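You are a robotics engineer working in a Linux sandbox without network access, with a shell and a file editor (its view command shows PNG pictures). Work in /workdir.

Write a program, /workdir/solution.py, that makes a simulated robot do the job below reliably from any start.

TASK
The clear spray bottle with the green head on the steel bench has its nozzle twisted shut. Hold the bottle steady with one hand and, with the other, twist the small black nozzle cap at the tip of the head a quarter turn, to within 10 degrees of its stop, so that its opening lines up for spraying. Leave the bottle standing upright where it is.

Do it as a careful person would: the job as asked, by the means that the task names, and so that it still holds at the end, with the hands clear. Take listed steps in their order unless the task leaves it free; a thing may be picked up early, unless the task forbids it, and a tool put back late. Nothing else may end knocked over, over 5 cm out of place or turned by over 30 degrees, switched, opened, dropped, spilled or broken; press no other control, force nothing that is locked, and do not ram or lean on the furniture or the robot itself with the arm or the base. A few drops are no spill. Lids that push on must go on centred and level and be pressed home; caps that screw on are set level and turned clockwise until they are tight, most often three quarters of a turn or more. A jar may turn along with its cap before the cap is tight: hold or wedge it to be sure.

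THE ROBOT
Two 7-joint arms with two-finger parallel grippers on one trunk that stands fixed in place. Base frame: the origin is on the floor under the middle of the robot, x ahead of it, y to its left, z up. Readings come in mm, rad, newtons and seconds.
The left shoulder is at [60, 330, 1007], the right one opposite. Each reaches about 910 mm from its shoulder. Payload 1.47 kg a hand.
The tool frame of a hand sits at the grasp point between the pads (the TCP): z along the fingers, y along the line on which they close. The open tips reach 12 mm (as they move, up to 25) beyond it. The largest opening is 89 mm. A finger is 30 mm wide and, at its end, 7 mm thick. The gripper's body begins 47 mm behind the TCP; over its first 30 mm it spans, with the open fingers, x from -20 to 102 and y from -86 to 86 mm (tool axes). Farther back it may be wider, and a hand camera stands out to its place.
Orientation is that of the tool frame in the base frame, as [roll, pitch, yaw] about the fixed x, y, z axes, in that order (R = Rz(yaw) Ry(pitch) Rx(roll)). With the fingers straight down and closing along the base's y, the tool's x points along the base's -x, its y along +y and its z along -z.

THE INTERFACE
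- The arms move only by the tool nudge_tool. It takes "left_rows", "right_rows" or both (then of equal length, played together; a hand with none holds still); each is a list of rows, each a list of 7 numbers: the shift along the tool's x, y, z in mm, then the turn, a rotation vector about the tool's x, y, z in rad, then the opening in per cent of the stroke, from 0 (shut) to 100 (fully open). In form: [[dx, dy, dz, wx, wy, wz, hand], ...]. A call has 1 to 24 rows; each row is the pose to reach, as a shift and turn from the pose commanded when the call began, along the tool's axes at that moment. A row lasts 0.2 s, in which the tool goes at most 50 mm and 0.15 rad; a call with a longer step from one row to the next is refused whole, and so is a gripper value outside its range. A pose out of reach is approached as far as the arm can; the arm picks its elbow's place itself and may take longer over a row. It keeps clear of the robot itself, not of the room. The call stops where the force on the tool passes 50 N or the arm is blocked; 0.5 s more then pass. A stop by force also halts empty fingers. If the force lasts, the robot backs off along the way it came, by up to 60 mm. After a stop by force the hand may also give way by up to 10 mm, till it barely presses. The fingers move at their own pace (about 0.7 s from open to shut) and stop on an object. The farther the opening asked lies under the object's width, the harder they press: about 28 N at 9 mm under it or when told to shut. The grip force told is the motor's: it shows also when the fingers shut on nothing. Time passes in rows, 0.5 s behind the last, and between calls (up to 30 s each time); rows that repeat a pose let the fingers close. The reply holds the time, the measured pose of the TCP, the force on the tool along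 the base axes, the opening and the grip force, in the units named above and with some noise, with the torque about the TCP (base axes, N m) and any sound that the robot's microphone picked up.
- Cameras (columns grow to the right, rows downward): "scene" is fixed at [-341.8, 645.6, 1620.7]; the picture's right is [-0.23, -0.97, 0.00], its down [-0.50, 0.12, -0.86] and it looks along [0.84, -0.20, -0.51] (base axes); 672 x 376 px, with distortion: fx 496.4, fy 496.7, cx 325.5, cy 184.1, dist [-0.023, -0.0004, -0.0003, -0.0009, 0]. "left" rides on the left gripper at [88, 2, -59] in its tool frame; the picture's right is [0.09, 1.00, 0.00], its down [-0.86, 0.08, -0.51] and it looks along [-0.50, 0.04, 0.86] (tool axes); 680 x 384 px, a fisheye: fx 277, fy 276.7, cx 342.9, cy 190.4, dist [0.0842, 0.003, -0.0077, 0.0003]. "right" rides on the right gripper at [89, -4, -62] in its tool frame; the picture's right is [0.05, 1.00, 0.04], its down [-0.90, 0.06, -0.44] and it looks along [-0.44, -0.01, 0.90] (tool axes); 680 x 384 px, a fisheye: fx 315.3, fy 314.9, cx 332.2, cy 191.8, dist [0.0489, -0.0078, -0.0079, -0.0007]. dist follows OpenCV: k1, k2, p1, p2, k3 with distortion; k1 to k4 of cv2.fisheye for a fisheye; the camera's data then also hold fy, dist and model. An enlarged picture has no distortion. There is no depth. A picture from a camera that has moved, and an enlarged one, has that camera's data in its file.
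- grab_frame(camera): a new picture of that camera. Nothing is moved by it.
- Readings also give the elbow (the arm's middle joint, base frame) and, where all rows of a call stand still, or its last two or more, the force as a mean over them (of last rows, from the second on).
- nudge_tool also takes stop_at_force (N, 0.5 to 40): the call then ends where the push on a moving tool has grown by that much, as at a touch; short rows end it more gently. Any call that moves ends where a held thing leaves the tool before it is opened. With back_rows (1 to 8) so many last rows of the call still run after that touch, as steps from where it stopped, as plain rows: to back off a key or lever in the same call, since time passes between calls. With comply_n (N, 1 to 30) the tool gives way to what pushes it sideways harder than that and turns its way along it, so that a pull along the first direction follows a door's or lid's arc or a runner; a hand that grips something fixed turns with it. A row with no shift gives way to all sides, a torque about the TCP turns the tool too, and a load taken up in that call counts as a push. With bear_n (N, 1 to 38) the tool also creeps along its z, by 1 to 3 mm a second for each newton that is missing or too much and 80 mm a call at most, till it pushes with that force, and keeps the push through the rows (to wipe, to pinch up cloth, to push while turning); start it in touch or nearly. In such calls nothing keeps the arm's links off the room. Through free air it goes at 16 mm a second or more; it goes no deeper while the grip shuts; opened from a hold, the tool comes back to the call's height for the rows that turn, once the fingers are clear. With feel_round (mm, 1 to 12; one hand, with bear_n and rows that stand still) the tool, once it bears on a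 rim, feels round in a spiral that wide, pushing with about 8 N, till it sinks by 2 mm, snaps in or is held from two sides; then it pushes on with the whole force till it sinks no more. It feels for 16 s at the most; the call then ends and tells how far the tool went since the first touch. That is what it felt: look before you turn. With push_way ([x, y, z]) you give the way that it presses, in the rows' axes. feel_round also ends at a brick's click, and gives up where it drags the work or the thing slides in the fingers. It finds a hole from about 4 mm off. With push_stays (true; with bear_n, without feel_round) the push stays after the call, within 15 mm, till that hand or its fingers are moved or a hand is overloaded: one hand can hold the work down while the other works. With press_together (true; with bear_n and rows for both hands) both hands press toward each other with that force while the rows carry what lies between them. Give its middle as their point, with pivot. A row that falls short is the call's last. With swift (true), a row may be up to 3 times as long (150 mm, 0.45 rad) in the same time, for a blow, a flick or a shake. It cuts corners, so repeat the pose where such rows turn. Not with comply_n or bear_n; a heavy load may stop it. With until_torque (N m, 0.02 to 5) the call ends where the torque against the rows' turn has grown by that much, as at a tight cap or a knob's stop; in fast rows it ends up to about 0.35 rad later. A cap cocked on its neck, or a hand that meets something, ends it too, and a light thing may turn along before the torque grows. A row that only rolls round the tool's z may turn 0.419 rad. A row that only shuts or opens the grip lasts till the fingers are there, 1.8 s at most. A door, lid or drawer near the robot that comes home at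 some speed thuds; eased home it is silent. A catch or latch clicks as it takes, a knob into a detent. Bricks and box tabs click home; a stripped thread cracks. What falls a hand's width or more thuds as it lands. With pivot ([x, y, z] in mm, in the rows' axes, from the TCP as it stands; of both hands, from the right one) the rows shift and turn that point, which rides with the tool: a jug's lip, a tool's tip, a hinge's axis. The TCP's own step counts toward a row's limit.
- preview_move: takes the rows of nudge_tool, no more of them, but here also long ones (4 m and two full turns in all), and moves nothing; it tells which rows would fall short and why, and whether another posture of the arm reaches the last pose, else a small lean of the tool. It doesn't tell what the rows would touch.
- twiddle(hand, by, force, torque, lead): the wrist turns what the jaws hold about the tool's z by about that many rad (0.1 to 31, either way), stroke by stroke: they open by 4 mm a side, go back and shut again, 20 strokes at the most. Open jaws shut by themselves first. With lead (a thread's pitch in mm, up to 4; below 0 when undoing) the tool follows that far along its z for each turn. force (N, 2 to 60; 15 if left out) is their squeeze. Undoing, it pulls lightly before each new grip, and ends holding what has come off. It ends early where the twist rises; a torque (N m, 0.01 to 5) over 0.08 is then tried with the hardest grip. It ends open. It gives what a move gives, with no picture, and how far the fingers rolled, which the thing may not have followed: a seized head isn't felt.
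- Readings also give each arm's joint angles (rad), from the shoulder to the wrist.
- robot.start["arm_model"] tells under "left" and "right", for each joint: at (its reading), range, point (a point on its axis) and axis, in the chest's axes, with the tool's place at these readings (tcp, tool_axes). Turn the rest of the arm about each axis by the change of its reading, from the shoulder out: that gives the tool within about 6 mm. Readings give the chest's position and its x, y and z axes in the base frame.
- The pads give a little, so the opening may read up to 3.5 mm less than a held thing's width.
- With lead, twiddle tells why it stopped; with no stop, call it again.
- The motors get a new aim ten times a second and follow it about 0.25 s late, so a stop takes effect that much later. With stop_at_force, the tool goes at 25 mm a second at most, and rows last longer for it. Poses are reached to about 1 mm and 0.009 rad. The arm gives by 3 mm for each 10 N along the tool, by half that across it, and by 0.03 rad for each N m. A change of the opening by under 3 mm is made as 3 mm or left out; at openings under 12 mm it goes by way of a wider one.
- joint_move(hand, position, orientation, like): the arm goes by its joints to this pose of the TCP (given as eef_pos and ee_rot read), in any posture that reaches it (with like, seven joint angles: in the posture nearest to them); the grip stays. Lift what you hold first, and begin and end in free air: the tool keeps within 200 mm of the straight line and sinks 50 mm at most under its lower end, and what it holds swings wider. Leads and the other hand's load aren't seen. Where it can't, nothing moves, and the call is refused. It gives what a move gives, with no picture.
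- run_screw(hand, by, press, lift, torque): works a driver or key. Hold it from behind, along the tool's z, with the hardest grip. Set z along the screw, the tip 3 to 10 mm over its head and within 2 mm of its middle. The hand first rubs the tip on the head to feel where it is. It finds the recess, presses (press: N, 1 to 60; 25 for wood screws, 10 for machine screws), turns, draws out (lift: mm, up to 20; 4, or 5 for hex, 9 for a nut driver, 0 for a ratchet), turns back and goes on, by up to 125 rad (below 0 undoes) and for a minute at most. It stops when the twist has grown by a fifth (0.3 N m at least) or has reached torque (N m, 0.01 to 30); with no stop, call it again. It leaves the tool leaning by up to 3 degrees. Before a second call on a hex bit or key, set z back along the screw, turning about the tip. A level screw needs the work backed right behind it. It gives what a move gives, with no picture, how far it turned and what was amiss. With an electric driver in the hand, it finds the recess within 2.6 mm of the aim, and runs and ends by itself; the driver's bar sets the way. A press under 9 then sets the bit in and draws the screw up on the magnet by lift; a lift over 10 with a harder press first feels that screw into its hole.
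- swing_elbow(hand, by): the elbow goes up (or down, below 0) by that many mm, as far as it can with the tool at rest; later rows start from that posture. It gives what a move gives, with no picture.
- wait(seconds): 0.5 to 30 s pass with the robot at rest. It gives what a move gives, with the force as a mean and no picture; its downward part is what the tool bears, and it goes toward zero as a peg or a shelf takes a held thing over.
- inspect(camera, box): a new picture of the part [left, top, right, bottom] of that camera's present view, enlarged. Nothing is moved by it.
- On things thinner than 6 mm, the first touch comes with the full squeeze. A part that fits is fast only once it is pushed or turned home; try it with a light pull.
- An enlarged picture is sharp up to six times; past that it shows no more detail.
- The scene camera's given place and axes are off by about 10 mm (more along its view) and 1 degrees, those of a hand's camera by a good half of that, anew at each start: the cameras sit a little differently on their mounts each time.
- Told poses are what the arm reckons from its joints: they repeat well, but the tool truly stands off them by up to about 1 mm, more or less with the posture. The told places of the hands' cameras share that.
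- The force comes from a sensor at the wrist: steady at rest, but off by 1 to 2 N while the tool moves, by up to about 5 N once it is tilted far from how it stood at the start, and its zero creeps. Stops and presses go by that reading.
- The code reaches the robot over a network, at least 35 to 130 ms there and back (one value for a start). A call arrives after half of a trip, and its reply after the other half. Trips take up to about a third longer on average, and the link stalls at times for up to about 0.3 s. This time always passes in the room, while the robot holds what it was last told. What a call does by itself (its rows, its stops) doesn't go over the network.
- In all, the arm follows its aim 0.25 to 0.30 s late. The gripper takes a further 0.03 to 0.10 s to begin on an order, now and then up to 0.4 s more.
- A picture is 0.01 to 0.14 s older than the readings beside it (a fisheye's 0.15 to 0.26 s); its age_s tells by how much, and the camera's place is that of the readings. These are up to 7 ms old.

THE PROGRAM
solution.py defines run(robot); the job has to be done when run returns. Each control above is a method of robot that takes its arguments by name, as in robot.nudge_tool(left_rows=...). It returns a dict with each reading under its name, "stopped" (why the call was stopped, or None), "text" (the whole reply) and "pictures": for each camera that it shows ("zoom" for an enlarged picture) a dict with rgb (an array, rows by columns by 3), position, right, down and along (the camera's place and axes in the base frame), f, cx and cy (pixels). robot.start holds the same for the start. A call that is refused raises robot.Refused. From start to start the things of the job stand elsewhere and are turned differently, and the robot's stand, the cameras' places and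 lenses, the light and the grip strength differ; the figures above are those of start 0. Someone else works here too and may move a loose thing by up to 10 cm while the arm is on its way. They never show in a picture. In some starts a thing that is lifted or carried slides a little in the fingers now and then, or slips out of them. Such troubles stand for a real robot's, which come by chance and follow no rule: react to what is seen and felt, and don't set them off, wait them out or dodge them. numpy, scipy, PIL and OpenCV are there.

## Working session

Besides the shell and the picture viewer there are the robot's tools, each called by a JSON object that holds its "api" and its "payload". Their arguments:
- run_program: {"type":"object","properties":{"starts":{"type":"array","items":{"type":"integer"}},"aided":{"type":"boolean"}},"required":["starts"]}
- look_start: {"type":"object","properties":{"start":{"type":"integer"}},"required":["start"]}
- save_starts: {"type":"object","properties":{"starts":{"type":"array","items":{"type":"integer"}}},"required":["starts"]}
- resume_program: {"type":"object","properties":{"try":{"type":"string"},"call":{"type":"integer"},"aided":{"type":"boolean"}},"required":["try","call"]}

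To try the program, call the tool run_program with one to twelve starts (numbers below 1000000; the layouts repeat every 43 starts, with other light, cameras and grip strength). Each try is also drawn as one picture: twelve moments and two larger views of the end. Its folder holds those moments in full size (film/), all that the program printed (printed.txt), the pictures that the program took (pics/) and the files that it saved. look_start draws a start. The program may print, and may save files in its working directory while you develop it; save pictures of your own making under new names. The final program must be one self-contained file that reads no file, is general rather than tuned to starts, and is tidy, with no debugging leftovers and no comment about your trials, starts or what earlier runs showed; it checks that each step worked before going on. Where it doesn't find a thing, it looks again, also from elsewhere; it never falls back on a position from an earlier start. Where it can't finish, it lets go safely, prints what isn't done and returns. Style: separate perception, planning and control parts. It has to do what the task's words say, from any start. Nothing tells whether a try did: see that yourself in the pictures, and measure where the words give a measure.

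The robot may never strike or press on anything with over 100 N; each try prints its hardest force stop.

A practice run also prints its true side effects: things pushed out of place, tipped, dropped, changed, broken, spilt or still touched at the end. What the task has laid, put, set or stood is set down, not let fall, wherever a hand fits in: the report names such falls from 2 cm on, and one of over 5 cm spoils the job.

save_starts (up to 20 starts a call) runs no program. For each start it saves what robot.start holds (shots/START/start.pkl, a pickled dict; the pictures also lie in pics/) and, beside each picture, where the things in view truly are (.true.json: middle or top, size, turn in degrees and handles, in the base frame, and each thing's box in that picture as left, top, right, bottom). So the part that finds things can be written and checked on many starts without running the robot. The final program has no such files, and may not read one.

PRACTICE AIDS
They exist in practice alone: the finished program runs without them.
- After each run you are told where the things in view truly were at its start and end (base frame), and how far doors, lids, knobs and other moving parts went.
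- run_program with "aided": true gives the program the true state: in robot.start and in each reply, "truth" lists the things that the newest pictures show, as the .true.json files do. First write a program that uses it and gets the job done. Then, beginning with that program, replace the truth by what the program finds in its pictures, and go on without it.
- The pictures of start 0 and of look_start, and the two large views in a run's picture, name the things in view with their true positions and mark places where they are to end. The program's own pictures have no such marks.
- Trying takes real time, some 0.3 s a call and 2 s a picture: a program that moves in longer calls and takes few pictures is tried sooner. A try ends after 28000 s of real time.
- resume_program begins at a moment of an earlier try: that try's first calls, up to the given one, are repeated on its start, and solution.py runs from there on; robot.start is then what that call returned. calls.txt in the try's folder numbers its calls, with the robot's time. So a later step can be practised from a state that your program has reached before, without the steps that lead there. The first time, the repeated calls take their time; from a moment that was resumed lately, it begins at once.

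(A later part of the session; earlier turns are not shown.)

```bash
cd /workdir/dev; cat mk.sh; wc -l p_*.py; cat p_ctl.py
```

```text
#!/bin/bash
cd /workdir/dev; cat p_head.py p_perc.py p_eyes.py p_plan.py p_ctl.py > clean.py
if [ "$1" = clean ]; then cp clean.py ../solution.py; else cat clean.py p_dbg.py > ../solution.py; fi
python3 -c "import runpy;runpy.run_path('/workdir/solution.py')"
    0 p_bottle.py
  386 p_ctl.py
   63 p_dbg.py
  183 p_eyes.py
   18 p_fake.py
   89 p_head.py
  257 p_perc.py
  247 p_perc_old.py
  405 p_plan.py
 1648 total
# ---------------------------------------------------------------------------------------------
# Control
# ---------------------------------------------------------------------------------------------

STROKE = 88.8
ROW_SHIFT, ROW_TURN, MOST_ROWS = 40.0, 0.1, 24
CAP_OPENING = 32.0
SEARCH_SPOTS = [(650, 0, 1130), (500, 750, 1130), (500, -750, 1130), (800, 200, 1100), (600, -250, 1100)]


def paced(poses, pace):
    """The way through these poses, cut into rows of even length."""
    efforts = [max(np.array(apart(*pair)) / [ROW_SHIFT, ROW_TURN]) / pace + 1e-6 for pair in zip(poses, poses[1:])]
    knots = np.r_[0, np.cumsum(efforts)]
    return interpolate(poses, knots, np.linspace(0, knots[-1], int(knots[-1]) + 2)[1:])


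class Hands:
    """Moves the hands, and keeps the newest readings."""

    def __init__(self, robot):
        self.robot, self.reading = robot, robot.start
        self.grips = dict.fromkeys(HANDS, 100.0)

    def pose(self, hand):
        return tool_pose(self.reading, hand)

    def postures(self):
        return {hand: np.array(self.reading[f"{hand}_joint angles"]) for hand in HANDS}

    def opening(self, hand):
        return self.reading[f"{hand}_opening"]

    def squeeze(self, hand):
        return self.reading[f"{hand}_gripper_force"]

    def settle(self):
        self.reading = self.robot.wait(seconds=0.5)

    def rows(self, hand, poses):
        steps = np.linalg.inv(self.pose(hand)) @ np.array(poses)
        rows = np.column_stack([steps[:, :3, 3], turn_vector(steps[:, :3, :3]), [self.grips[hand]] * len(steps)])
        return {f"{hand}_rows": rows.tolist()}

    def follow(self, hand, poses, pace=1.0, **limits):
        poses = paced([self.pose(hand), *poses], pace)
        for first in range(0, len(poses), MOST_ROWS):
            part = poses[first:first + MOST_ROWS]
            rows = self.rows(hand, part)
            if "fall short" in self.robot.preview_move(**rows)["text"]:
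                raise Trouble(f"the {hand} hand cannot go the planned way")
            self.reading = self.robot.nudge_tool(**rows, **limits)
            if self.reading["stopped"] or not alike(self.pose(hand), part[-1], 12, 0.08):
                raise Trouble(f"the {hand} hand was held up")

    def swing_elbow(self, hand, height):
        self.reading = self.robot.swing_elbow(hand=hand, by=float(height - self.reading[f"{hand}_elbow"][2]))
        if self.reading["stopped"]:
            raise Trouble(f"the {hand} elbow was held up")

    def grip(self, hand, opening):
        self.grips[hand] = float(np.clip(100 * opening / STROKE, 0, 100))
        self.reading = self.robot.nudge_tool(**self.rows(hand, [self.pose(hand)] * 3))

    def roll(self, hand, angle, step, torque):
        """Rolls about the tool's z by this angle, or till so much torque resists; tells whether it did resist."""
        begin, rolled = self.pose(hand), 0.0
        calls = int(np.ceil(angle / step / MOST_ROWS))
        for aim in np.linspace(0, angle, max(calls, 0) + 1)[1:]:
            poses = [advanced(begin, roll=roll) for roll in np.arange(aim, rolled, -step)[MOST_ROWS - 1::-1]]
            self.reading = self.robot.nudge_tool(**self.rows(hand, poses), until_torque=torque)
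            rolled = roll_between(begin, self.pose(hand))
            if "torque" in (self.reading["stopped"] or ""):
                return True
            if self.reading["stopped"] or rolled < aim - 0.08:
                raise Trouble(f"the {hand} wrist was held up")
        return False


@dataclass
class Hold:
    """The hand on the bottle, the pose in which it took hold, and the pose to which it is to take the bottle."""
    hand: str
    taken: np.ndarray
    aim: np.ndarray


class Job:
    def __init__(self, robot):
        self.eyes, self.tracker, self.hands = Eyes(robot), Tracker(), Hands(robot)
        self.arms = {hand: Arm(robot.start, hand) for hand in HANDS}
        self.troubles = (Trouble, robot.Refused)
        self.exits, self.bumps = {hand: [] for hand in HANDS}, []
        self.hold, self.home, self.carried, self.twisted = None, None, False, 0.0

    @property
    def bottle(self):
        return self.tracker.bottle

    def planner(self):
        return Planner(self.arms, self.hands.postures(), self.bottle, self.bumps)

    def retry(self, step, recover, tries):
        for attempt in range(1, tries + 1):
            try:
                if attempt > 1:
                    recover()
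                return step()
            except self.troubles as trouble:
                if attempt == tries:
                    raise
                print(f"Trying again: {trouble}.")

    # Finding the bottle

    def look(self, camera, anywhere=False):
        """Follows the bottle with this camera; tells whether it shows the head."""
        sighting = self.eyes.sight(camera, None if anywhere else self.bottle)
        return sighting is not None and self.tracker.follow(sighting)

    def look_at_held(self, camera):
        """As look, for a bottle that cannot have moved."""
        sighting = self.eyes.sight(camera, self.bottle)
        return sighting is not None and self.tracker.join(sighting)

    def aim_camera(self, hand, bottle):
        """Takes the hand well back and points its camera at the head from a new angle, if it can."""
        mount = self.eyes.mounts[hand]
        poses = viewpoints(hand, mount, bottle.point(0, 0, 0), self.planner().balls[OTHER[hand]])
        courses = [[pose] for pose in poses
                   if abs(roll_between(self.hands.pose(hand) @ mount, pose @ mount)) > 45 * DEG]

        def go_there():
            for route in self.planner().with_bottle(bottle).through(hand, courses, variety=6)[:1]:
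                self.travel(route)

        self.retry(go_there, self.hands.settle, 3)
        self.hands.settle()

    def search(self):
        for spot in SEARCH_SPOTS:
            for hand in HANDS:
                self.aim_camera(hand, Bottle(pose_of(spot, np.eye(3)), 1.0))
            for camera in CAMERAS:
                if self.look(camera, anywhere=True):
                    for other in set(HANDS) - {camera}:
                        self.look(other)
                    return
        raise Trouble("the spray bottle is nowhere to be seen")

    def survey(self):
        """Measures the bottle's place from new viewpoints, till the pictures agree on it closely."""
        seen = self.bottle is not None
        for allowed_doubt, cameras in ((4.5, 2), (5.5, 2), (7, 2), (9, 1), (12, 1)):
            if not seen:
                self.search()
            seen = 0
            for hand in HANDS:
                self.aim_camera(hand, self.bottle)
                seen += self.look(hand)
            if seen >= cameras and len(self.tracker.sightings) >= 2 and self.tracker.belief.doubt < allowed_doubt:
                return
        raise Trouble("the pictures do not agree on the bottle's place")

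    def keep_watch(self, planned, hand, tolerance=20, may_hide=False):
        """Makes sure that the bottle still stands where this hand is heading; gives the correction for the plan."""
        self.hands.settle()
        if not (any(self.look(camera) for camera in (OTHER[hand], hand, "scene")) or may_hide):
            raise Trouble("the bottle is out of sight")
        if not alike(planned.stand, self.bottle.stand, tolerance, 5 * DEG):
            raise Trouble("the bottle has moved")
        return self.bottle.stand @ np.linalg.inv(planned.stand)

    # Moving about

    def travel(self, route, watch=None):
        """Goes to the beginning of the route's course; calls watch each time the bottle is much nearer."""
        for poses, elbow_height, posture in route.stretches:
            rings = np.digitize(self.bottle.distances(poses[:, :3, 3]), (170, 230)) if watch else [0]
            for part in np.split(poses, np.flatnonzero(np.diff(rings) < 0) + 1):
                if watch:
                    watch()
                self.hands.follow(route.hand, part)
            if elbow_height is not None:
                self.hands.swing_elbow(route.hand, elbow_height)
            if np.abs(self.hands.postures()[route.hand] - posture).max() > 0.4:
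                raise Trouble(f"the {route.hand} arm took another posture than planned")

    def feel_along(self, hand, poses):
        """Follows the poses gently, and notes it if something is in the way."""
        try:
            self.hands.follow(hand, poses, pace=0.4, stop_at_force=5)
        finally:
            if self.hands.reading["stopped"]:
                self.bumps.append(self.hands.pose(hand))

    def let_go(self, hand, opening=STROKE):
        """Opens the hand and backs it out the way it came in."""
        if self.exits[hand]:
            self.hands.grip(hand, self.hands.opening(hand) + 12)
            self.hands.grip(hand, opening)
            self.tracker.note_move(doubt=5)
        while self.exits[hand]:
            self.hands.follow(hand, [self.exits[hand].pop(0)], pace=0.5)

    def back_out(self):
        self.leave_cap()
        self.turn_back()
        self.leave_bottle()

    # Holding the bottle

    def take_hold(self, routes):
        """Grips the bottle's body by the first of the routes."""
        if not routes:
            raise Trouble("no hand can get to the bottle")
        route, planned = routes[0], self.bottle
        hand, (far, near, grasp, aim) = route.hand, route.course
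        move = aim @ np.linalg.inv(grasp)
        self.travel(route, watch=lambda: self.keep_watch(planned, hand))
        self.exits[hand] = [far]
        near = self.keep_watch(planned, hand) @ near
        self.feel_along(hand, [near])
        self.exits[hand] = [near, far]
        grasp = self.keep_watch(planned, hand) @ grasp
        self.feel_along(hand, [advanced(grasp, -70), grasp])
        self.keep_watch(self.bottle, hand, tolerance=8, may_hide=True)
        if not self.carried:
            self.home = self.bottle
        for extra in (16, 6, -4, -8, -12):
            if self.hands.squeeze(hand) < 12:
                self.hands.grip(hand, BODY_THICKNESS * self.bottle.scale + extra)
        self.tracker.note_move(doubt=5)
        self.check_hold(hand)
        return Hold(hand, self.hands.pose(hand), move @ self.hands.pose(hand))

    def check_hold(self, hand):
        if self.hands.squeeze(hand) < 6 or abs(self.hands.opening(hand) - BODY_THICKNESS * self.bottle.scale) > 8:
            raise Trouble("the bottle does not sit in the grip")

    def carry(self, hand, end):
        """Skims the held bottle over the bench till the hand has this pose."""
        begin, lift = self.hands.pose(hand), pose_of(3 * UP, np.eye(3))
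        if alike(begin, end, 5, 3 * DEG):
            return
        self.check_hold(hand)
        self.carried = True
        try:
            self.hands.follow(hand, [lift @ begin], pace=0.03)
            self.hands.follow(hand, [lift @ end], pace=0.3)
            self.hands.follow(hand, [end], pace=0.03)
        finally:
            move = self.hands.pose(hand) @ np.linalg.inv(begin)
            self.exits[hand] = [move @ pose for pose in self.exits[hand]]
            self.tracker.note_move(8, (move @ self.bottle.stand - self.bottle.stand)[:2, 3], roll_between(lift, move))
        self.check_hold(hand)

    def move_bottle(self, placed):
        """Takes the bottle to this place and leaves it there."""
        hold = self.take_hold(self.planner().moves(placed))
        self.carry(hold.hand, hold.aim)
        self.let_go(hold.hand)
        self.survey()

    def hold_for_twist(self):
        """Holds the bottle so that the other hand can get to the cap; only if none can, the bottle is fetched."""
        routes = self.planner().holds()
        if not routes:
            bench = BareBench([self.eyes.frame(camera) for camera in CAMERAS], self.bottle)
            self.move_bottle(self.planner().workplace(bench.is_clear))
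            routes = self.planner().holds()
        self.hold = self.take_hold(routes)
        self.carry(self.hold.hand, self.hold.aim)

    # Twisting the cap

    def face_cap(self, hand):
        """Brings the hand before the cap and measures the cap from there; gives the pose in which to grip it."""
        self.look_at_held(hand)
        routes = self.planner().through(hand, twist_courses(self.bottle))
        if not routes:
            raise Trouble(f"the {hand} hand cannot get to the cap")
        course, planned = routes[0].course, self.bottle
        self.hands.grip(hand, CAP_OPENING)
        self.travel(routes[0])
        seen = 0
        for pose in course[:3]:
            self.hands.follow(hand, [pose])
            self.hands.settle()
            seen += self.look_at_held(hand)
        if seen < 2:
            raise Trouble("the cap is not seen clearly")
        grasp = cap_pose(self.bottle) @ np.linalg.inv(cap_pose(planned)) @ course[3]
        self.hands.follow(hand, [advanced(grasp, -20)], pace=0.4)
        return grasp

    def turn_to_stop(self, hand):
        """Turns the gripped cap till it resists for good; tells whether that is after a quarter turn."""
        for _ in range(5):
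            begin = self.hands.pose(hand)
            try:
                resisted = (self.hands.roll(hand, 82 * DEG - self.twisted, step=0.04, torque=0.25)
                            or self.hands.roll(hand, 16 * DEG, step=0.012, torque=0.12))
            finally:
                gained = roll_between(begin, self.hands.pose(hand))
                self.twisted += gained
                self.exits[hand] = [advanced(self.hands.pose(hand), -40)]
            if not resisted:
                raise Trouble("the cap met no stop")
            if self.twisted > 88 * DEG or gained < 5 * DEG:
                break
        return self.twisted > 82 * DEG

    def twist_cap(self, hand):
        """Grips the cap and twists it open. Fingers that miss it go deeper; those that catch the head, less deep."""
        grasp = self.face_cap(hand)
        for _ in range(4):
            self.check_hold(OTHER[hand])
            self.exits[hand] = [advanced(grasp, -40)]
            self.hands.follow(hand, [grasp], pace=0.1, stop_at_force=4)
            self.hands.grip(hand, 0)
            excess = self.hands.opening(hand) - CAP_WIDTH * self.bottle.scale
            if abs(excess) < 2 and self.turn_to_stop(hand):
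                return
            self.hands.grip(hand, CAP_OPENING)
            grasp = advanced(self.hands.pose(hand), 4 if excess <= -2 else -3)
        raise Trouble("the fingers cannot turn the cap")

    # The steps of the job

    def open_nozzle(self):
        def attempt():
            self.survey()
            self.hold_for_twist()
            self.retry(lambda: self.twist_cap(OTHER[self.hold.hand]), self.leave_cap, 2)

        self.retry(attempt, self.back_out, 6)

    def leave_cap(self):
        if self.hold:
            self.let_go(OTHER[self.hold.hand], CAP_OPENING)
            self.aim_camera(OTHER[self.hold.hand], self.bottle)
            self.hands.grip(OTHER[self.hold.hand], STROKE)

    def turn_back(self):
        hold, self.hold = self.hold, None
        if hold:
            self.carry(hold.hand, hold.taken)

    def leave_bottle(self):
        for hand in HANDS:
            if self.exits[hand]:
                self.let_go(hand)
                self.aim_camera(hand, self.bottle)

    def put_back(self):
        def attempt():
            self.survey()
            for _ in range(2):
                if not alike(self.bottle.stand, self.home.stand, 12, 8 * DEG):
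                    self.move_bottle(self.home)

        if self.carried:
            self.retry(attempt, self.back_out, 5)

    def check_bottle(self):
        if self.home:
            seen = [self.look(hand) for hand in HANDS]
            at_home = alike(self.bottle.stand, self.home.stand, 25, 15 * DEG)
            if not (any(seen) and at_home and self.bottle.lean < 5 * DEG):
                raise Trouble("the last pictures do not show it there")


def run(robot):
    job = Job(robot)
    steps = [(job.open_nozzle, "twisting the nozzle open"),
             (job.leave_cap, "taking the hand off the cap"),
             (job.turn_back, "turning the bottle back"),
             (job.leave_bottle, "taking the hand off the bottle"),
             (job.put_back, "putting the bottle back"),
             (job.check_bottle, "leaving the bottle upright in its place")]
    for step, name in steps:
        try:
            step()
        except job.troubles as trouble:
            print(f"Not done: {name} ({trouble}).")
```

View /workdir/runs/023_start129/film.png

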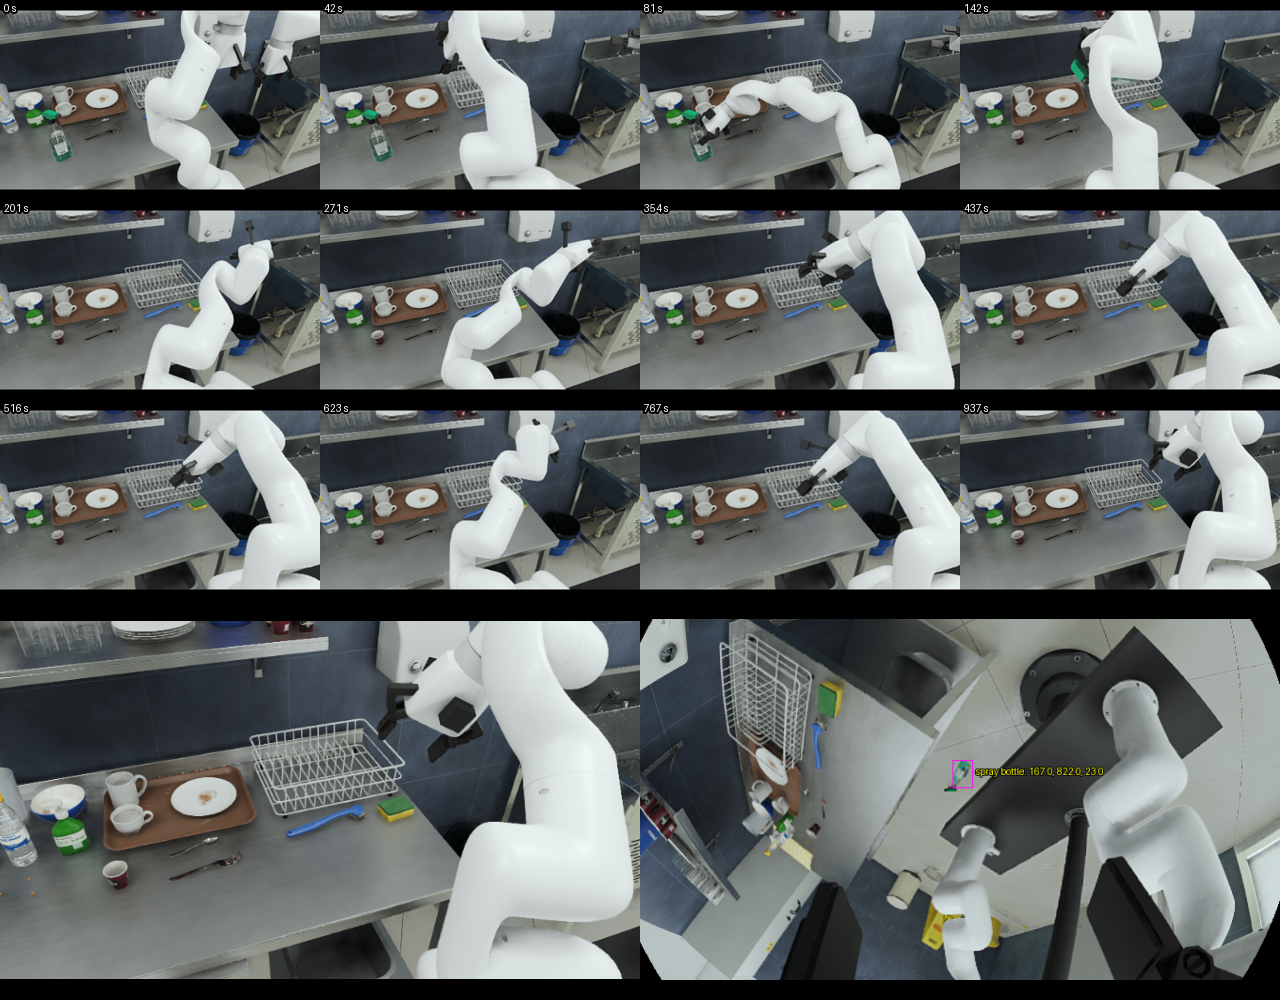

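```bash
cd /workdir/runs/023_start129; ls film; ls pics | head -60; sed -n 1,80p calls.txt | cut -c1-150
```

```text
00_0s.png
01_42s.png
02_81s.png
03_142s.png
04_201s.png
05_271s.png
06_354s.png
07_437s.png
08_516s.png
09_623s.png
10_767s.png
11_937s.png
000_left.json
000_left.png
000_right.json
000_right.png
000_scene.json
000_scene.png
017_left.json
017_left.png
018_right.json
018_right.png
019_scene.json
019_scene.png
020_zoom.json
020_zoom.png
021_right.json
021_right.png
022_left.json
022_left.png
032_left.json
032_left.png
033_zoom.json
033_zoom.png
043_right.json
043_right.png
044_zoom.json
044_zoom.png
053_left.json
053_left.png
054_zoom.json
054_zoom.png
063_right.json
063_right.png
064_zoom.json
064_zoom.png
065_left.json
065_left.png
066_right.json
066_right.png
067_scene.json
067_scene.png
070_right.json
070_right.png
071_zoom.json
071_zoom.png
075_right.json
075_right.png
076_zoom.json
076_zoom.png
081_right.json
081_right.png
082_zoom.json
082_zoom.png
086_right.json
086_right.png
087_zoom.json
087_zoom.png
092_right.json
092_right.png
093_zoom.json
093_zoom.png
1 0.7 s preview_move
2 2.3 s nudge_tool
3 2.4 s preview_move
4 4.1 s nudge_tool
5 4.2 s preview_move
6 5.8 s nudge_tool
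7 6.8 s wait
8 7.5 s preview_move
9 8.9 s nudge_tool
10 9.0 s preview_move
11 10.5 s nudge_tool
12 10.6 s preview_move
13 12.5 s nudge_tool
14 13.6 s wait
15 13.7 s grab_frame
16 13.7 s grab_frame
17 13.8 s grab_frame
18 13.9 s inspect
19 14.2 s grab_frame
20 14.2 s grab_frame
21 14.9 s preview_move
22 18.0 s nudge_tool
23 19.1 s swing_elbow
24 19.2 s preview_move
25 21.0 s nudge_tool
26 21.0 s preview_move
27 22.6 s nudge_tool
28 23.7 s wait
29 23.7 s grab_frame
30 23.8 s inspect
31 24.8 s preview_move
32 27.0 s nudge_tool
33 27.1 s preview_move
34 28.4 s nudge_tool
35 28.5 s preview_move
36 29.9 s nudge_tool
37 31.0 s wait
38 31.1 s grab_frame
39 31.1 s inspect
40 32.0 s preview_move
41 33.2 s nudge_tool
42 33.3 s preview_move
43 34.6 s nudge_tool
44 34.7 s preview_move
45 36.5 s nudge_tool
46 37.6 s wait
47 37.6 s grab_frame
48 37.7 s inspect
49 38.8 s preview_move
50 40.2 s nudge_tool
51 40.3 s preview_move
52 41.7 s nudge_tool
53 41.8 s preview_move
54 43.1 s nudge_tool
55 44.2 s wait
56 44.3 s grab_frame
57 44.4 s inspect
58 45.0 s grab_frame
59 45.0 s grab_frame
60 45.1 s grab_frame
61 51.8 s wait
62 51.9 s grab_frame
63 51.9 s inspect
64 52.4 s preview_move
65 54.7 s nudge_tool
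66 55.8 s wait
67 55.9 s grab_frame
68 55.9 s inspect
69 56.5 s preview_move
70 59.0 s nudge_tool
71 60.1 s wait
72 60.1 s grab_frame
73 60.3 s inspect
74 61.0 s preview_move
75 62.1 s nudge_tool
76 63.2 s wait
77 63.3 s grab_frame
78 63.4 s inspect
79 63.9 s preview_move
80 65.2 s nudge_tool
```

```bash
cd /workdir/dev; cat p_plan.py
```

```text
# ---------------------------------------------------------------------------------------------
# Planning
# ---------------------------------------------------------------------------------------------

BODY_TO_NOZZLE = 123.7 * DEG
HOLD_SHORT = 12.0
FINGER_REACH = 25.0
HOLD_HEIGHT = 135.0
HOLD_STYLES = [(28 * DEG, np.pi), (20 * DEG, np.pi), (10 * DEG, np.pi), (10 * DEG, 0.0), (2 * DEG, 0.0)]
HOLD_SKEWS = (0.0, -8 * DEG, 8 * DEG)
TWIST_STYLES = [(-90 * DEG, 90 * DEG), (0.0, 90 * DEG), (90 * DEG, 180 * DEG)]
HAND_BALLS = np.array([(0, 0, -247, 50), (0, 0, -190, 45), (0, 0, -140, 45), (0, 0, -100, 45),
                       (0, 50, -60, 25), (0, -50, -60, 25), (0, 35, -25, 20), (0, -35, -25, 20),
                       (0, 0, 5, 22), (88, 0, -60, 24)], float)
TRUNK_BALLS = np.array([(0, 0, 750, 100), (0, 0, 880, 90), (-60, 0, 1010, 80), (-70, 0, 1140, 70),
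                        (-70, 0, 1270, 70), (-70, 0, 1400, 70), (-80, 0, 1530, 110)], float)
ARM_RADII = [65, 85, 62, 62, 78, 58, 55, 55, 55, 65]
BALL_RADII = np.r_[ARM_RADII, HAND_BALLS[:, 3]]
SHOULDER, UPPER_ARM, FOREARM, HAND = slice(0, 2), slice(0, 4), slice(4, 12), slice(12, None)
WRIST_BACK, WRIST_ASIDE, WRIST_REACH = 247.0, 76.0, 640.0
CHANCE = np.random.default_rng(0)


class Arm:
    """One arm's kinematics; each method works on a batch of postures."""

    def __init__(self, start, hand):
        self.hand = hand
        model = start["arm_model"][hand]
        chest = pose_of(start["chest position"], np.transpose(start["chest axes"]))
        self.zero = np.array(model["at"])
        self.low, self.high = np.transpose(model["range"])
        self.points = np.array(model["point"]) @ chest[:3, :3].T + chest[:3, 3]
        self.axes = unit(np.array(model["axis"]) @ chest[:3, :3].T)
        self.crosses = np.array([np.cross(np.eye(3), axis) for axis in self.axes])
        tool = chest @ pose_of(model["tcp"], np.transpose(model["tool_axes"]))
        self.tool = pose_of(tool[:3, 3], rotation(turn_vector(tool[:3, :3])))

    def forward(self, postures):
        """The tool's poses, a point on each joint's axis, and these axes."""
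        turn, shift = np.tile(np.eye(3), (len(postures), 1, 1)), np.zeros(3)
        points, axes = [], []
        for angle, point, axis, cross in zip((postures - self.zero).T[..., None, None],
                                             self.points, self.axes, self.crosses):
            points.append(turn @ point + shift)
            axes.append(turn @ axis)
            turn = turn @ (np.eye(3) + np.sin(angle) * cross + (1 - np.cos(angle)) * (cross @ cross))
            shift = points[-1] - turn @ point
        return pose_of(shift, turn) @ self.tool, np.stack(points, 1), np.stack(axes, 1)

    def step(self, postures, aims, elbow_heights=None):
        """The least joint motion toward the aims, which is how the robot follows its rows."""
        tools, points, axes = self.forward(postures)
        miss = np.hstack([(aims - tools)[:, :3, 3] / 1000,
                          turn_vector(aims[:, :3, :3] @ tools[:, :3, :3].swapaxes(1, 2))])
        effects = np.concatenate([np.cross(axes, tools[:, None, :3, 3] - points) / 1000, axes], 2)
        inverse = effects @ np.linalg.inv(effects.swapaxes(1, 2) @ effects + 1e-5 * np.eye(6))
        change = (inverse @ miss[..., None])[..., 0]
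        lift = np.cross(axes, points[:, 3:4] - points)[..., 2] * (np.arange(7) < 3)
        lift -= (inverse @ (effects.swapaxes(1, 2) @ lift[..., None]))[..., 0]
        slope = np.linalg.norm(lift, axis=1) + 1e-6
        if elbow_heights is not None:
            change += lift * (np.clip((elbow_heights - points[:, 3, 2]) / slope, -0.25, 0.25) / slope)[:, None]
        change /= np.maximum(1, np.abs(change).max(1, keepdims=True) / 0.4)
        return Step(postures + change, np.linalg.norm(miss, axis=1), 1 / np.linalg.norm(inverse, axis=(1, 2)), slope)

    def elbow_heights(self, postures):
        return self.forward(postures)[1][:, 3, 2]

    def postures_for(self, aims, present, count):
        """Various postures that reach the aims, and for each the index of its aim."""
        seeds = CHANCE.uniform(-1, 1, (count, 7)) * [1.4, 1.0, 1.4, 0.3, 2.5, 1.5, 2.5]
        seeds += [present[0] / 2, 0, present[2] / 2, 1.8, 0, 0.3, 0]
        seeds[0] = present
        index = np.repeat(np.arange(len(aims)), count)
        postures = np.tile(seeds, (len(aims), 1))
        for _ in range(25):
            step = self.step(postures, aims[index])
            postures = np.clip(step.postures, self.low + 0.4, self.high - 0.4)
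        return postures[step.miss < 0.002], index[step.miss < 0.002]

    def may_reach(self, course, spare=0):
        x, y, z, _ = (np.linalg.inv(course) @ np.r_[self.points[1], 1]).T
        return np.hypot(np.hypot(x, y) - WRIST_ASIDE, z + WRIST_BACK).max() < WRIST_REACH - spare

    def balls(self, postures):
        """The middles of the balls that stand for the arm and the hand."""
        tools, points, axes = self.forward(postures)
        shoulder, elbow, wrist = points[:, 1], points[:, 3], points[:, 5]
        upper, lower = (axis * np.sign((axis * (elbow - end)).sum(1, keepdims=True))
                        for axis, end in ((axes[:, 2], shoulder), (axes[:, 4], wrist)))
        arm = [shoulder - 130 * UP] + [shoulder + k * upper for k in (0, 100, 200)]
        arm += [elbow] + [wrist + k * lower for k in (280, 210, 140, 70, 0)]
        hand = HAND_BALLS[:, :3] @ tools[:, :3, :3].swapaxes(1, 2) + tools[:, None, :3, 3]
        return np.concatenate([np.stack(arm, 1), hand], 1)


@dataclass
class Step:
    postures: np.ndarray
    miss: np.ndarray
    agility: np.ndarray
    elbow_slope: np.ndarray


def least_gap(balls, others, other_radii):
    """For each posture, the least gap between its balls and the other, fixed ones."""
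    gaps = (cdist(balls.reshape(-1, 3), others) - other_radii).min(1)
    return (gaps.reshape(len(balls), -1) - BALL_RADII).min(1)


def room(value, least, ample):
    return (value - least) / (ample - least)


def arm_room(balls, other_balls):
    return room(least_gap(balls, other_balls, BALL_RADII[:len(other_balls)]), 8, 40)


def cramp(rooms):
    """The cost of little room."""
    return np.where(rooms < 0, np.inf, (1 - np.minimum(rooms, 1)) ** 2)


class Rehearsal:
    """Plays a batch of motions on the arm's model and notes the least room that each leaves."""

    def __init__(self, arm, postures, bottle, other_balls, forgiving):
        """Forgiving allows for as little room as the first postures leave."""
        self.arm, self.postures, self.bottle, self.other_balls = arm, postures, bottle, other_balls
        self.travel, self.rooms = np.zeros(len(postures)), np.inf
        self.note(arm.step(postures, arm.forward(postures)[0]))
        self.allowance = forgiving * np.maximum(0.1 - self.rooms[0], 0)

    def note(self, step, at_bottle=False):
        self.travel += np.where(step.miss < 0.04, np.linalg.norm(step.postures - self.postures, axis=1), np.inf)
        self.postures = step.postures
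        balls = self.arm.balls(self.postures)
        own = np.linalg.norm(balls[:, HAND, None] - balls[:, None, UPPER_ARM], axis=3)
        heights = balls[..., 2] - BALL_RADII - self.bottle.foot[2]
        column = np.array([self.bottle.point(0, 0, -depth) for depth in (25, 80, 140, 200)])
        self.rooms = np.minimum(self.rooms, np.column_stack([
            room(np.minimum(self.postures - self.arm.low, self.arm.high - self.postures).min(1), 0.25, 0.6),
            room(step.agility, 0.02, 0.06),
            room((own - BALL_RADII[HAND, None] - BALL_RADII[UPPER_ARM]).min((1, 2)), 0, 40),
            room(least_gap(balls, TRUNK_BALLS[:, :3], TRUNK_BALLS[:, 3]), 0, 30),
            room(heights[:, FOREARM].min(1), 45, 160),
            room(heights[:, HAND].min(1), 25, 80),
            room(least_gap(balls, column, -np.inf if at_bottle else 55 * self.bottle.scale), 15, 40),
            arm_room(balls, self.other_balls)]))
        return balls

    def follow(self, ways, at_bottle=False):
        """Takes each arm through its poses; gives the places of its balls on the way."""
        return np.stack([self.note(self.arm.step(self.arm.step(self.postures, aims).postures, aims), at_bottle)
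                         for aims in ways.swapaxes(0, 1)], 1)

    def swing(self, heights):
        """Swings the elbows to these heights where the side they go to is certain; tells where it did."""
        aims = self.arm.forward(self.postures)[0]
        steps = [self.arm.step(self.postures, aims)]
        for _ in range(9):
            steps.append(self.arm.step(steps[-1].postures, aims, heights))
        swung = np.abs(self.arm.elbow_heights(self.postures) - heights) > 12
        swung &= np.abs(self.arm.elbow_heights(steps[-1].postures) - heights) < 2
        swung &= (np.min([step.elbow_slope for step in steps], 0) > 8) & (steps[-1].elbow_slope > 25)
        for step in steps[1::2]:
            self.note(self.arm.step(np.where(swung[:, None], step.postures, self.postures), aims))
        return swung

    def keep(self, index):
        self.postures, self.travel, self.rooms = self.postures[index], self.travel[index], self.rooms[index]

    def costs(self):
        return cramp(self.rooms + self.allowance).sum(1) + 0.04 * self.travel


@dataclass
class Route:
    """A posture for the first pose of a course of straight moves, and the arm's balls along that course.

    Each stretch of the way there has poses, a height to swing the elbow to after them or None, and a last posture.
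    """
    hand: str
    course: list
    posture: np.ndarray
    trace: np.ndarray
    cost: float
    stretches: tuple = ()

    def dearer(self, cost):
        return replace(self, cost=self.cost + cost)


def straight_moves(course):
    legs = len(course) - 1
    return interpolate(course, range(legs + 1), np.linspace(0, legs, 4 * legs + 1)) if legs else course


def passes(course, pose):
    return any(alike(on_way, pose, 15, 5 * DEG) for on_way in straight_moves(course))


def cheapest(routes):
    return sorted((route for route in routes if np.isfinite(route.cost)), key=lambda route: route.cost)


def straying(places, first, last):
    """The cost of ways that swing wide or sag, as unseen things may stand there."""
    lengths = np.linalg.norm(places - first, axis=2) + np.linalg.norm(places - last[:, None], axis=2)
    detour = lengths.max(1) - np.linalg.norm(last - first, axis=1)
    sag = np.minimum(first[2], last[:, 2]) - places[..., 2].min(1)
    return cramp(room(detour, 250, 40)) + cramp(room(sag, 70, 10))


def find_goals(arm, present, courses, bottle, other_balls, variety=120):
    """Postures in which the arm can run any of the courses, as routes that still lack a way there."""
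    courses = [course for course in courses if arm.may_reach(course)]
    if not courses:
        return []
    lines = np.array([straight_moves(course) for course in courses])
    postures, index = arm.postures_for(lines[:, 0], present, variety)
    if not len(postures):
        return []
    rehearsal = Rehearsal(arm, postures, bottle, other_balls, forgiving=False)
    traces = rehearsal.follow(lines[index], at_bottle=True)
    costs = rehearsal.costs() + 0.08 * np.linalg.norm(postures - present, axis=1)
    goals = []
    for goal in cheapest(Route(arm.hand, courses[i], *rest) for i, *rest in zip(index, postures, traces, costs)):
        if all(kept.course is not goal.course or np.abs(kept.posture - goal.posture).max() > 0.2 for kept in goals):
            goals.append(goal)
    return goals


def find_routes(arm, present, goals, bottle, other_balls, count=400):
    """Routes to the goals, the cheapest first. Bent joint moves are tried stretch by stretch; the better go on."""
    if not goals:
        return []
    index, stretches = np.resize(np.arange(min(len(goals), 40)), count), [()] * count
    targets, goal_costs = np.array([goal.posture for goal in goals]), np.array([goal.cost for goal in goals])
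    lines = np.array([straight_moves(goal.course) for goal in goals])
    rehearsal = Rehearsal(arm, np.tile(present, (count, 1)), bottle, other_balls, forgiving=True)
    here, strayed = arm.forward(present[None])[0][0, :3, 3], np.zeros(count)
    for remaining in (3, 2, 1):
        begin = rehearsal.postures
        bends = CHANCE.normal(size=begin.shape) * CHANCE.random((count, 1)) * [0.4, 0.3, 0.4, 0.2, 0.7, 0.4, 0.9]
        end = begin + (targets[index] - begin) / remaining + bends * (remaining > 1)
        ways = np.stack([arm.forward(postures)[0] for postures in np.linspace(begin, end, 11)[1:]], 1)
        heights = arm.elbow_heights(end)
        rehearsal.follow(ways)
        heights = np.where(rehearsal.swing(heights), heights, None)
        stretches = [(*earlier, added) for earlier, added in zip(stretches, zip(ways, heights, rehearsal.postures))]
        strayed = np.maximum(strayed, straying(ways[..., :3, 3], here, lines[index, 0, :3, 3]))
        if remaining > 1:
            to_go = np.linalg.norm(targets[index] - rehearsal.postures, axis=1)
            to_go -= np.linalg.norm(targets[index] - present, axis=1) * (remaining - 1) / 3
            scores = rehearsal.costs() + strayed + goal_costs[index] + 0.5 * to_go
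            better = np.resize(np.argsort(scores)[:count // 2], count)
            rehearsal.keep(better)
            index, strayed, stretches = index[better], strayed[better], [stretches[i] for i in better]
    postures, traces = rehearsal.postures, rehearsal.follow(lines[index], at_bottle=True)
    return cheapest(Route(arm.hand, goals[i].course, *rest)
                    for i, *rest in zip(index, postures, traces, rehearsal.costs() + strayed, stretches))


def hold_courses(bottle, placed, skew=0.0):
    """Ways to grip the flat sides of the body: from afar, from near by, at it, and with the bottle placed."""
    carry = placed.stand @ np.linalg.inv(bottle.stand)
    middle = bottle.foot + HOLD_HEIGHT * bottle.scale * UP
    courses = []
    for side, (dip, roll) in product((skew, skew + np.pi), HOLD_STYLES):
        grasp = advanced(pointing(middle, bottle.heading - BODY_TO_NOZZLE + side, dip, roll), -HOLD_SHORT)
        far = advanced(grasp, -120)
        far[2, 3] = middle[2] + 70
        courses.append([far, advanced(grasp, -75), grasp, carry @ grasp])
    return courses


def cap_pose(bottle):
    """The tool's pose, camera on top, with the fingertips on the cap and just short of the head."""
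    on_axis = pose_of(bottle.point(HEAD_FRONT, 0, 0), bottle.head[:3, :3]) @ pointing(np.zeros(3), np.pi, 0, 0)
    return advanced(on_axis, -FINGER_REACH - 3)


def twist_courses(bottle):
    courses = []
    for roll, swing in TWIST_STYLES:
        grasp = advanced(cap_pose(bottle), roll=roll)
        courses.append([advanced(grasp, -60, swing), advanced(grasp, -45, swing / 2), advanced(grasp, -30),
                        grasp, advanced(grasp, roll=100 * DEG)])
    return courses


def viewpoints(hand, mount, target, other_balls):
    """Tool poses high above the bench from which the hand's camera has a free sight of the target."""
    poses = []
    for eye in np.array([(350, 280, 1390), (320, 470, 1390), (350, 150, 1420)]) * [1, SIDE[hand], 1]:
        if (cdist(np.linspace(eye, target, 15)[:-2], other_balls) - BALL_RADII).min() < 20:
            continue
        x, y, z = target - eye
        poses += [pointing(eye, np.arctan2(y, x), np.arctan2(-z, np.hypot(x, y)), roll) @ np.linalg.inv(mount)
                  for roll in np.arange(0, 360, 30) * DEG]
    return poses


def placements():
    """Ways to shift and turn the bottle on the bench, the slightest first."""
    shifts = [np.zeros(3)] + [rotation(heading * DEG * UP) @ [length, 0, 0]
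                              for length in (50, 110, 180, 250, 320, 390, 460) for heading in range(0, 360, 15)]
    return sorted(product(shifts, np.arange(-120, 121, 20) * DEG),
                  key=lambda option: np.linalg.norm(option[0]) / 25 + abs(option[1]))


class Planner:
    """Plans from the arms' present postures, and shuns the poses in which a hand has bumped into something.

    Each list of routes has the cheapest first.
    """

    def __init__(self, arms, postures, bottle, bumps):
        self.arms, self.postures, self.bottle, self.bumps = arms, postures, bottle, bumps
        self.balls = {hand: arms[hand].balls(postures[hand][None])[0] for hand in HANDS}

    def with_bottle(self, bottle):
        return Planner(self.arms, self.postures, bottle, self.bumps)

    def may_reach(self, hand, courses, spare=0):
        return any(self.arms[hand].may_reach(course, spare) for course in courses)

    def goals(self, hand, courses, other_balls, variety=120):
        courses = [course for course in courses if not any(passes(course, bump) for bump in self.bumps)]
        return find_goals(self.arms[hand], self.postures[hand], courses, self.bottle, other_balls, variety)

    def routes(self, hand, goals, other_balls):
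        return find_routes(self.arms[hand], self.postures[hand], goals, self.bottle, other_balls)

    def through(self, hand, courses, variety=120):
        """Routes through any of the courses while the other arm stays as it is."""
        other_balls = self.balls[OTHER[hand]]
        return self.routes(hand, self.goals(hand, courses, other_balls, variety), other_balls)

    def holds_for_twist(self, holder, turn):
        """Routes to a hold that, with the bottle turned by so much, lets the other hand twist the cap."""
        twister, turned = OTHER[holder], self.with_bottle(self.bottle.shifted(0, turn))
        courses = hold_courses(self.bottle, turned.bottle)
        twists = self.may_reach(holder, courses) and turned.goals(
            twister, twist_courses(turned.bottle), self.balls[holder][SHOULDER])
        if not twists:
            return []

        def twists_beside(hold):
            rooms = arm_room(np.concatenate([goal.trace for goal in twists]), hold.trace[-1])
            costs = cramp(rooms.reshape(len(twists), -1).min(1))
            return cheapest(goal.dearer(cost) for goal, cost in zip(twists, costs))

        def twist_cost(hold):
            return min((goal.cost for goal in twists_beside(hold)), default=np.inf)

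        goals = cheapest(goal.dearer(twist_cost(goal)) for goal in self.goals(holder, courses, self.balls[twister]))
        holds = sorted(self.routes(holder, goals, self.balls[twister]), key=lambda hold: hold.cost + twist_cost(hold))
        for hold in holds[:30:10]:
            for twist in turned.routes(twister, twists_beside(hold), hold.trace[-1]):
                return [hold.dearer(twist.cost)]
        return []

    def holds(self):
        """Routes to a hold for the job; they turn the bottle on its spot only if the arms need that."""
        routes = []
        for turn in np.array([0, 12, -12, 25, -25, 40, -40]) * DEG:
            penalty = 1.2 + abs(turn) if turn else 0
            if routes and routes[0].cost < penalty + 1:
                break
            routes += [route.dearer(penalty) for hand in HANDS for route in self.holds_for_twist(hand, turn)]
            routes = cheapest(routes)
        return routes

    def moves(self, placed):
        """Routes by which a hand slides the bottle to this place; it grips askew only if its reach demands that."""
        for skew in HOLD_SKEWS:
            courses = hold_courses(self.bottle, placed, skew)
            routes = cheapest(route for hand in HANDS for route in self.through(hand, courses))
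            if routes:
                break
        return routes

    def workplace(self, is_clear):
        """The nearest place for a bottle that the two hands cannot work on where it stands."""
        tries = 0
        for shift, turn in placements():
            placed = self.bottle.shifted(shift, turn)
            holders = [hand for hand in HANDS if self.may_reach(OTHER[hand], twist_courses(placed), 25)
                       and self.may_reach(hand, hold_courses(placed, placed), 25)]
            movers = (hand for hand, skew in product(HANDS, HOLD_SKEWS)
                      if self.may_reach(hand, hold_courses(self.bottle, placed, skew), 5))
            if not (holders and any(movers) and is_clear(shift)):
                continue
            holds = (route for hand in holders for route in self.with_bottle(placed).holds_for_twist(hand, 0))
            if any(route.cost < 2 for route in holds) and self.moves(placed):
                return placed
            tries += 1
            if tries == 40:
                break
        raise Trouble("the two hands cannot both reach the bottle")
```

```bash
cd /workdir/runs/023_start129; ls pics | sed -n 60,130p | grep png | tr '\n' ' '; sed -n 80,150p calls.txt | cut -c1-100 | tr '\n' ';'; cat /workdir/dev/p_dbg.py; cat /workdir/dev/p_head.py
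```

```text
093_zoom.png 094_left.png 095_zoom.png 099_right.png 1002_right.png 1003_zoom.png 100_zoom.png 1011_left.png 1012_zoom.png 101_left.png 1020_right.png 1021_zoom.png 1029_left.png 102_zoom.png 1030_zoom.png 1031_zoom.png 1040_right.png 1041_zoom.png 1049_left.png 1050_zoom.png 1051_zoom.png 1052_zoom.png 1060_right.png 1061_zoom.png 1069_left.png 1070_zoom.png 1071_zoom.png 1079_right.png 107_right.png 1080_zoom.png 1088_left.png 1089_zoom.png 108_zoom.png 1090_zoom.png 1092_zoom.png 109_left.png 80 65.2 s nudge_tool;81 66.3 s wait;82 66.3 s grab_frame;83 66.4 s inspect;84 66.8 s grab_frame;85 66.9 s inspect;86 67.3 s preview_move;87 68.7 s nudge_tool;88 69.8 s wait;89 69.8 s grab_frame;90 69.9 s inspect;91 70.0 s grab_frame;92 70.1 s inspect;93 70.9 s preview_move;94 74.3 s nudge_tool;95 75.4 s wait;96 75.4 s grab_frame;97 75.5 s inspect;98 75.7 s grab_frame;99 75.8 s grab_frame;100 75.8 s inspect;101 76.2 s preview_move;102 79.7 s nudge_tool;103 80.8 s wait;104 80.9 s grab_frame;105 81.0 s inspect;106 81.1 s grab_frame;107 81.2 s grab_frame;108 81.3 s inspect;109 83.0 s nudge_tool;110 84.4 s nudge_tool;111 86.4 s nudge_tool;112 86.4 s preview_move;113 87.6 s nudge_tool;114 87.7 s preview_move;115 93.0 s nudge_tool;116 93.1 s preview_move;117 95.5 s nudge_tool;118 95.5 s preview_move;119 97.3 s nudge_tool;120 98.7 s nudge_tool;121 100.3 s nudge_tool;122 100.3 s preview_move;123 101.7 s nudge_tool;124 101.8 s preview_move;125 103.0 s nudge_tool;126 103.6 s preview_move;127 105.2 s nudge_tool;128 105.3 s preview_move;129 106.6 s nudge_tool;130 106.7 s preview_move;131 108.3 s nudge_tool;132 109.3 s wait;133 109.4 s grab_frame;134 109.5 s inspect;135 110.4 s preview_move;136 112.1 s nudge_tool;137 112.2 s preview_move;138 113.5 s nudge_tool;139 113.6 s preview_move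;140 115.0 s nudge_tool;141 116.0 s wait;142 116.1 s grab_frame;143 116.2 s inspect;144 116.5 s inspect;145 116.8 s inspect;146 117.7 s preview_move;147 119.9 s nudge_tool;148 120.0 s preview_move;149 122.3 s nudge_tool;150 122.4 s preview_move;

# DEBUG
import pickle, time
np.set_printoptions(precision=2, suppress=True, linewidth=220)
import builtins
_f = open('dbg.txt', 'w')
def print(*a):
    builtins.print(*a, file=_f, flush=True)
    if str(a[0])[:1].isupper(): builtins.print(*a)
LOG = {'views': [], 'frames': []}
TRUTH = {}
def truth_text(b):
    if 'spray nozzle' not in TRUTH: return ''
    n = TRUTH['spray nozzle']; t = TRUTH.get('spray bottle', {})
    return 'ERR %s true hd %.0f tilt %s now %s' % ((b.point(49.5, 0, 0) - n['centre']) @ b.head[:3, :3], (t.get('yaw', 0) + 123.7 + 180) % 360 - 180, t.get('tilt'), n['now'])
class Spy:
    def __init__(s, r): s.r = r; s.start = r.start; s.Refused = r.Refused
    def __getattr__(s, n):
        def f(**k):
            r = getattr(s.r, n)(**k); T = r.get('truth')
            if n == 'preview_move' and 'fall short' in r['text']: print('PREVIEW', r['text'][:700], [s.last[h + '_joint angles'] for h in HANDS]); LOG.setdefault('previews', []).append((k, r['text'], {a: b for a, b in s.last.items() if a != 'pictures'}))
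            if 'left_joint angles' in r: s.last = r
            if T:
                for t in (T['things'] if isinstance(T, dict) else T): TRUTH[t['name']] = t
            return r
        return f
_find_head = find_head
def find_head(view, expected):
    r = _find_head(view, expected)
    LOG['views'].append(dict(cam=view.camera, view={k: (cv2.imencode('.png', v)[1] if k == 'rgb' else v) for k, v in view.__dict__.items() if k != 'lens'}, exp=expected and (expected.head, expected.scale), fit=r and r.fit, tag=LOG.get('tag'), truth=dict(TRUTH)))
    print('   view', len(LOG['views']) - 1, view.camera, 'd%.0f' % np.linalg.norm(r.fit[:3] - view.eye) if r else 'NONE', r and 'share %.2f hd %.1f' % ((np.abs(r.outline.misses(r.fit)) < .6).sum() / r.outline.expected, r.fit[3] / DEG))
    return r
_given = Belief.given
def given(self, ss):
    B, m = _given(self, ss); b = B.bottle
    print('   locate n%d' % len(ss), b.head[:3, 3], 'hd %.1f lean %.1f s %.3f misfit %.1f sd %.1f' % (b.heading / DEG, b.lean / DEG, b.scale, m, np.sqrt(np.trace(B.covariance[:3, :3]))), truth_text(b))
    return B, m
Belief.given = given
def _wrap(cls, name, after):
    f = getattr(cls, name)
    def g(self, *a, **k):
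        t = time.process_time()
        if cls is Job: LOG['tag'] = name; print('>', name, *([(h and round(h), q) for _, h, q in a[0].stretches] if name == 'travel' else []))
        r = f(self, *a, **k); after(self, a, r, time.process_time() - t); return r
    setattr(cls, name, g)
def _st(name):
    def after(self, a, r, dt):
        h = a[0]; R = self.reading
        print('  ', name, h, 't', R['time_s'], R[h + '_eef_pos'], 'F', R[h + '_contact_force'], 'Fo', R[OTHER[h] + '_contact_force'], 'tw %.2f' % (self.pose(h)[:3, 2] @ R[h + '_wrist_torque']), 'op', R[h + '_opening'], R[h + '_gripper_force'], (R['stopped'] or '')[:70], 'q', np.array(R[h + '_joint angles']), 'err %.1f %.3f' % apart(self.pose(h), a[1][-1]) if name == 'follow' else '')
    return after
for n in ('follow', 'grip', 'roll', 'swing_elbow'): _wrap(Hands, n, _st(n))
_wrap(Job, 'travel', lambda s, a, r, dt: print('  TRAVEL', a[0].hand, 'cost %.2f' % a[0].cost, s.hands.postures()[a[0].hand], 'dev %.2f' % np.abs(s.hands.postures()[a[0].hand] - a[0].posture).max()))
for n in ('survey', 'take_hold', 'face_cap', 'twist_cap', 'carry', 'let_go', 'move_bottle', 'leave_cap', 'leave_bottle', 'check_bottle'): _wrap(Job, n, lambda *a: None)
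_wrap(Planner, 'holds', lambda s, a, r, dt: print('  HOLDS %.1fs' % dt, [(x.hand, round(float(x.cost), 2), 'dip %.0f up %d turn %.0f' % (np.arcsin(-x.course[0][2, 2]) / DEG, x.course[0][2, 0] > 0, apart(*x.course[2:])[1] / DEG)) for x in r[:2]]))
_wrap(Planner, 'workplace', lambda s, a, r, dt: print('  WORKPLACE %.1fs' % dt, r.head[:3, 3], r.heading / DEG))
_wrap(Job, 'turn_to_stop', lambda s, a, r, dt: print('TWISTED %.1f' % (s.twisted / DEG), r))
_wrap(Tracker, 'note_move', lambda s, a, r, dt: (print('   forget'), LOG.setdefault('forgets', []).append(len(LOG['views']))))
_wrap(BareBench, '__init__', lambda s, a, r, dt: LOG['frames'].append(([f.__dict__ for f in a[0]], a[1].head, a[1].scale)))
_run = run
def run(robot):
    try: _run(Spy(robot))
    finally: pickle.dump(LOG, open('log.pkl', 'wb'))
"""Twist the nozzle cap of a spray bottle open while the other hand holds the bottle.

Lengths are in mm and angles in rad, in the robot's base frame unless told otherwise.
A pose is a 4 x 4 matrix.
"""
from dataclasses import dataclass, replace
from itertools import product

import cv2
import numpy as np
from scipy.ndimage import gaussian_filter1d
from scipy.optimize import least_squares
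from scipy.spatial.distance import cdist
from scipy.spatial.transform import Rotation, Slerp

DEG = np.pi / 180
UP = np.array([0.0, 0.0, 1.0])
HANDS = ("left", "right")
CAMERAS = HANDS + ("scene",)
OTHER = {"left": "right", "right": "left"}
SIDE = {"left": 1, "right": -1}


class Trouble(Exception):
    """A step did not work."""


# ---------------------------------------------------------------------------------------------
# Geometry
# ---------------------------------------------------------------------------------------------

def unit(vectors):
    return vectors / np.linalg.norm(vectors, axis=-1, keepdims=True)


def wrapped(angle):
    return (angle + np.pi) % (2 * np.pi) - np.pi


def rotation(vector):
    return Rotation.from_rotvec(vector).as_matrix()


def turn_vector(axes):
    return Rotation.from_matrix(axes).as_rotvec()


def pose_of(position, axes):
    pose = np.tile(np.eye(4), np.shape(axes)[:-2] + (1, 1))
    pose[..., :3, :3], pose[..., :3, 3] = axes, position
    return pose


def tool_pose(reading, hand):
    return pose_of(reading[f"{hand}_eef_pos"], Rotation.from_euler("xyz", reading[f"{hand}_ee_rot"]).as_matrix())


def pointing(position, heading, dip, roll):
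    """The pose whose z has this heading and dip; at roll 0 its x (a hand's camera) is on top."""
    ahead = np.array([[0.0, 0.0, 1.0], [0.0, -1.0, 0.0], [1.0, 0.0, 0.0]])
    return pose_of(position, rotation(heading * UP) @ rotation([0, dip, 0]) @ ahead @ rotation(roll * UP))


def advanced(pose, distance=0.0, roll=0.0):
    """The pose moved along, and rolled about, its own z."""
    return pose @ pose_of(distance * UP, rotation(roll * UP))


def apart(first, second):
    """The distance and the angle between two poses."""
    step = np.linalg.inv(first) @ second
    return np.linalg.norm(step[:3, 3]), np.linalg.norm(turn_vector(step[:3, :3]))


def alike(first, second, distance, angle):
    return all(np.less(apart(first, second), (distance, angle)))


def roll_between(first, second):
    return turn_vector(first[:3, :3].T @ second[:3, :3])[2]


def interpolate(poses, knots, at):
    """Poses on the straight ways between the given ones, which lie at the knots."""
    poses = np.asarray(poses)
    positions = np.column_stack([np.interp(at, knots, poses[:, i, 3]) for i in range(3)])
    return pose_of(positions, Slerp(knots, Rotation.from_matrix(poses[:, :3, :3]))(at).as_matrix())
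```

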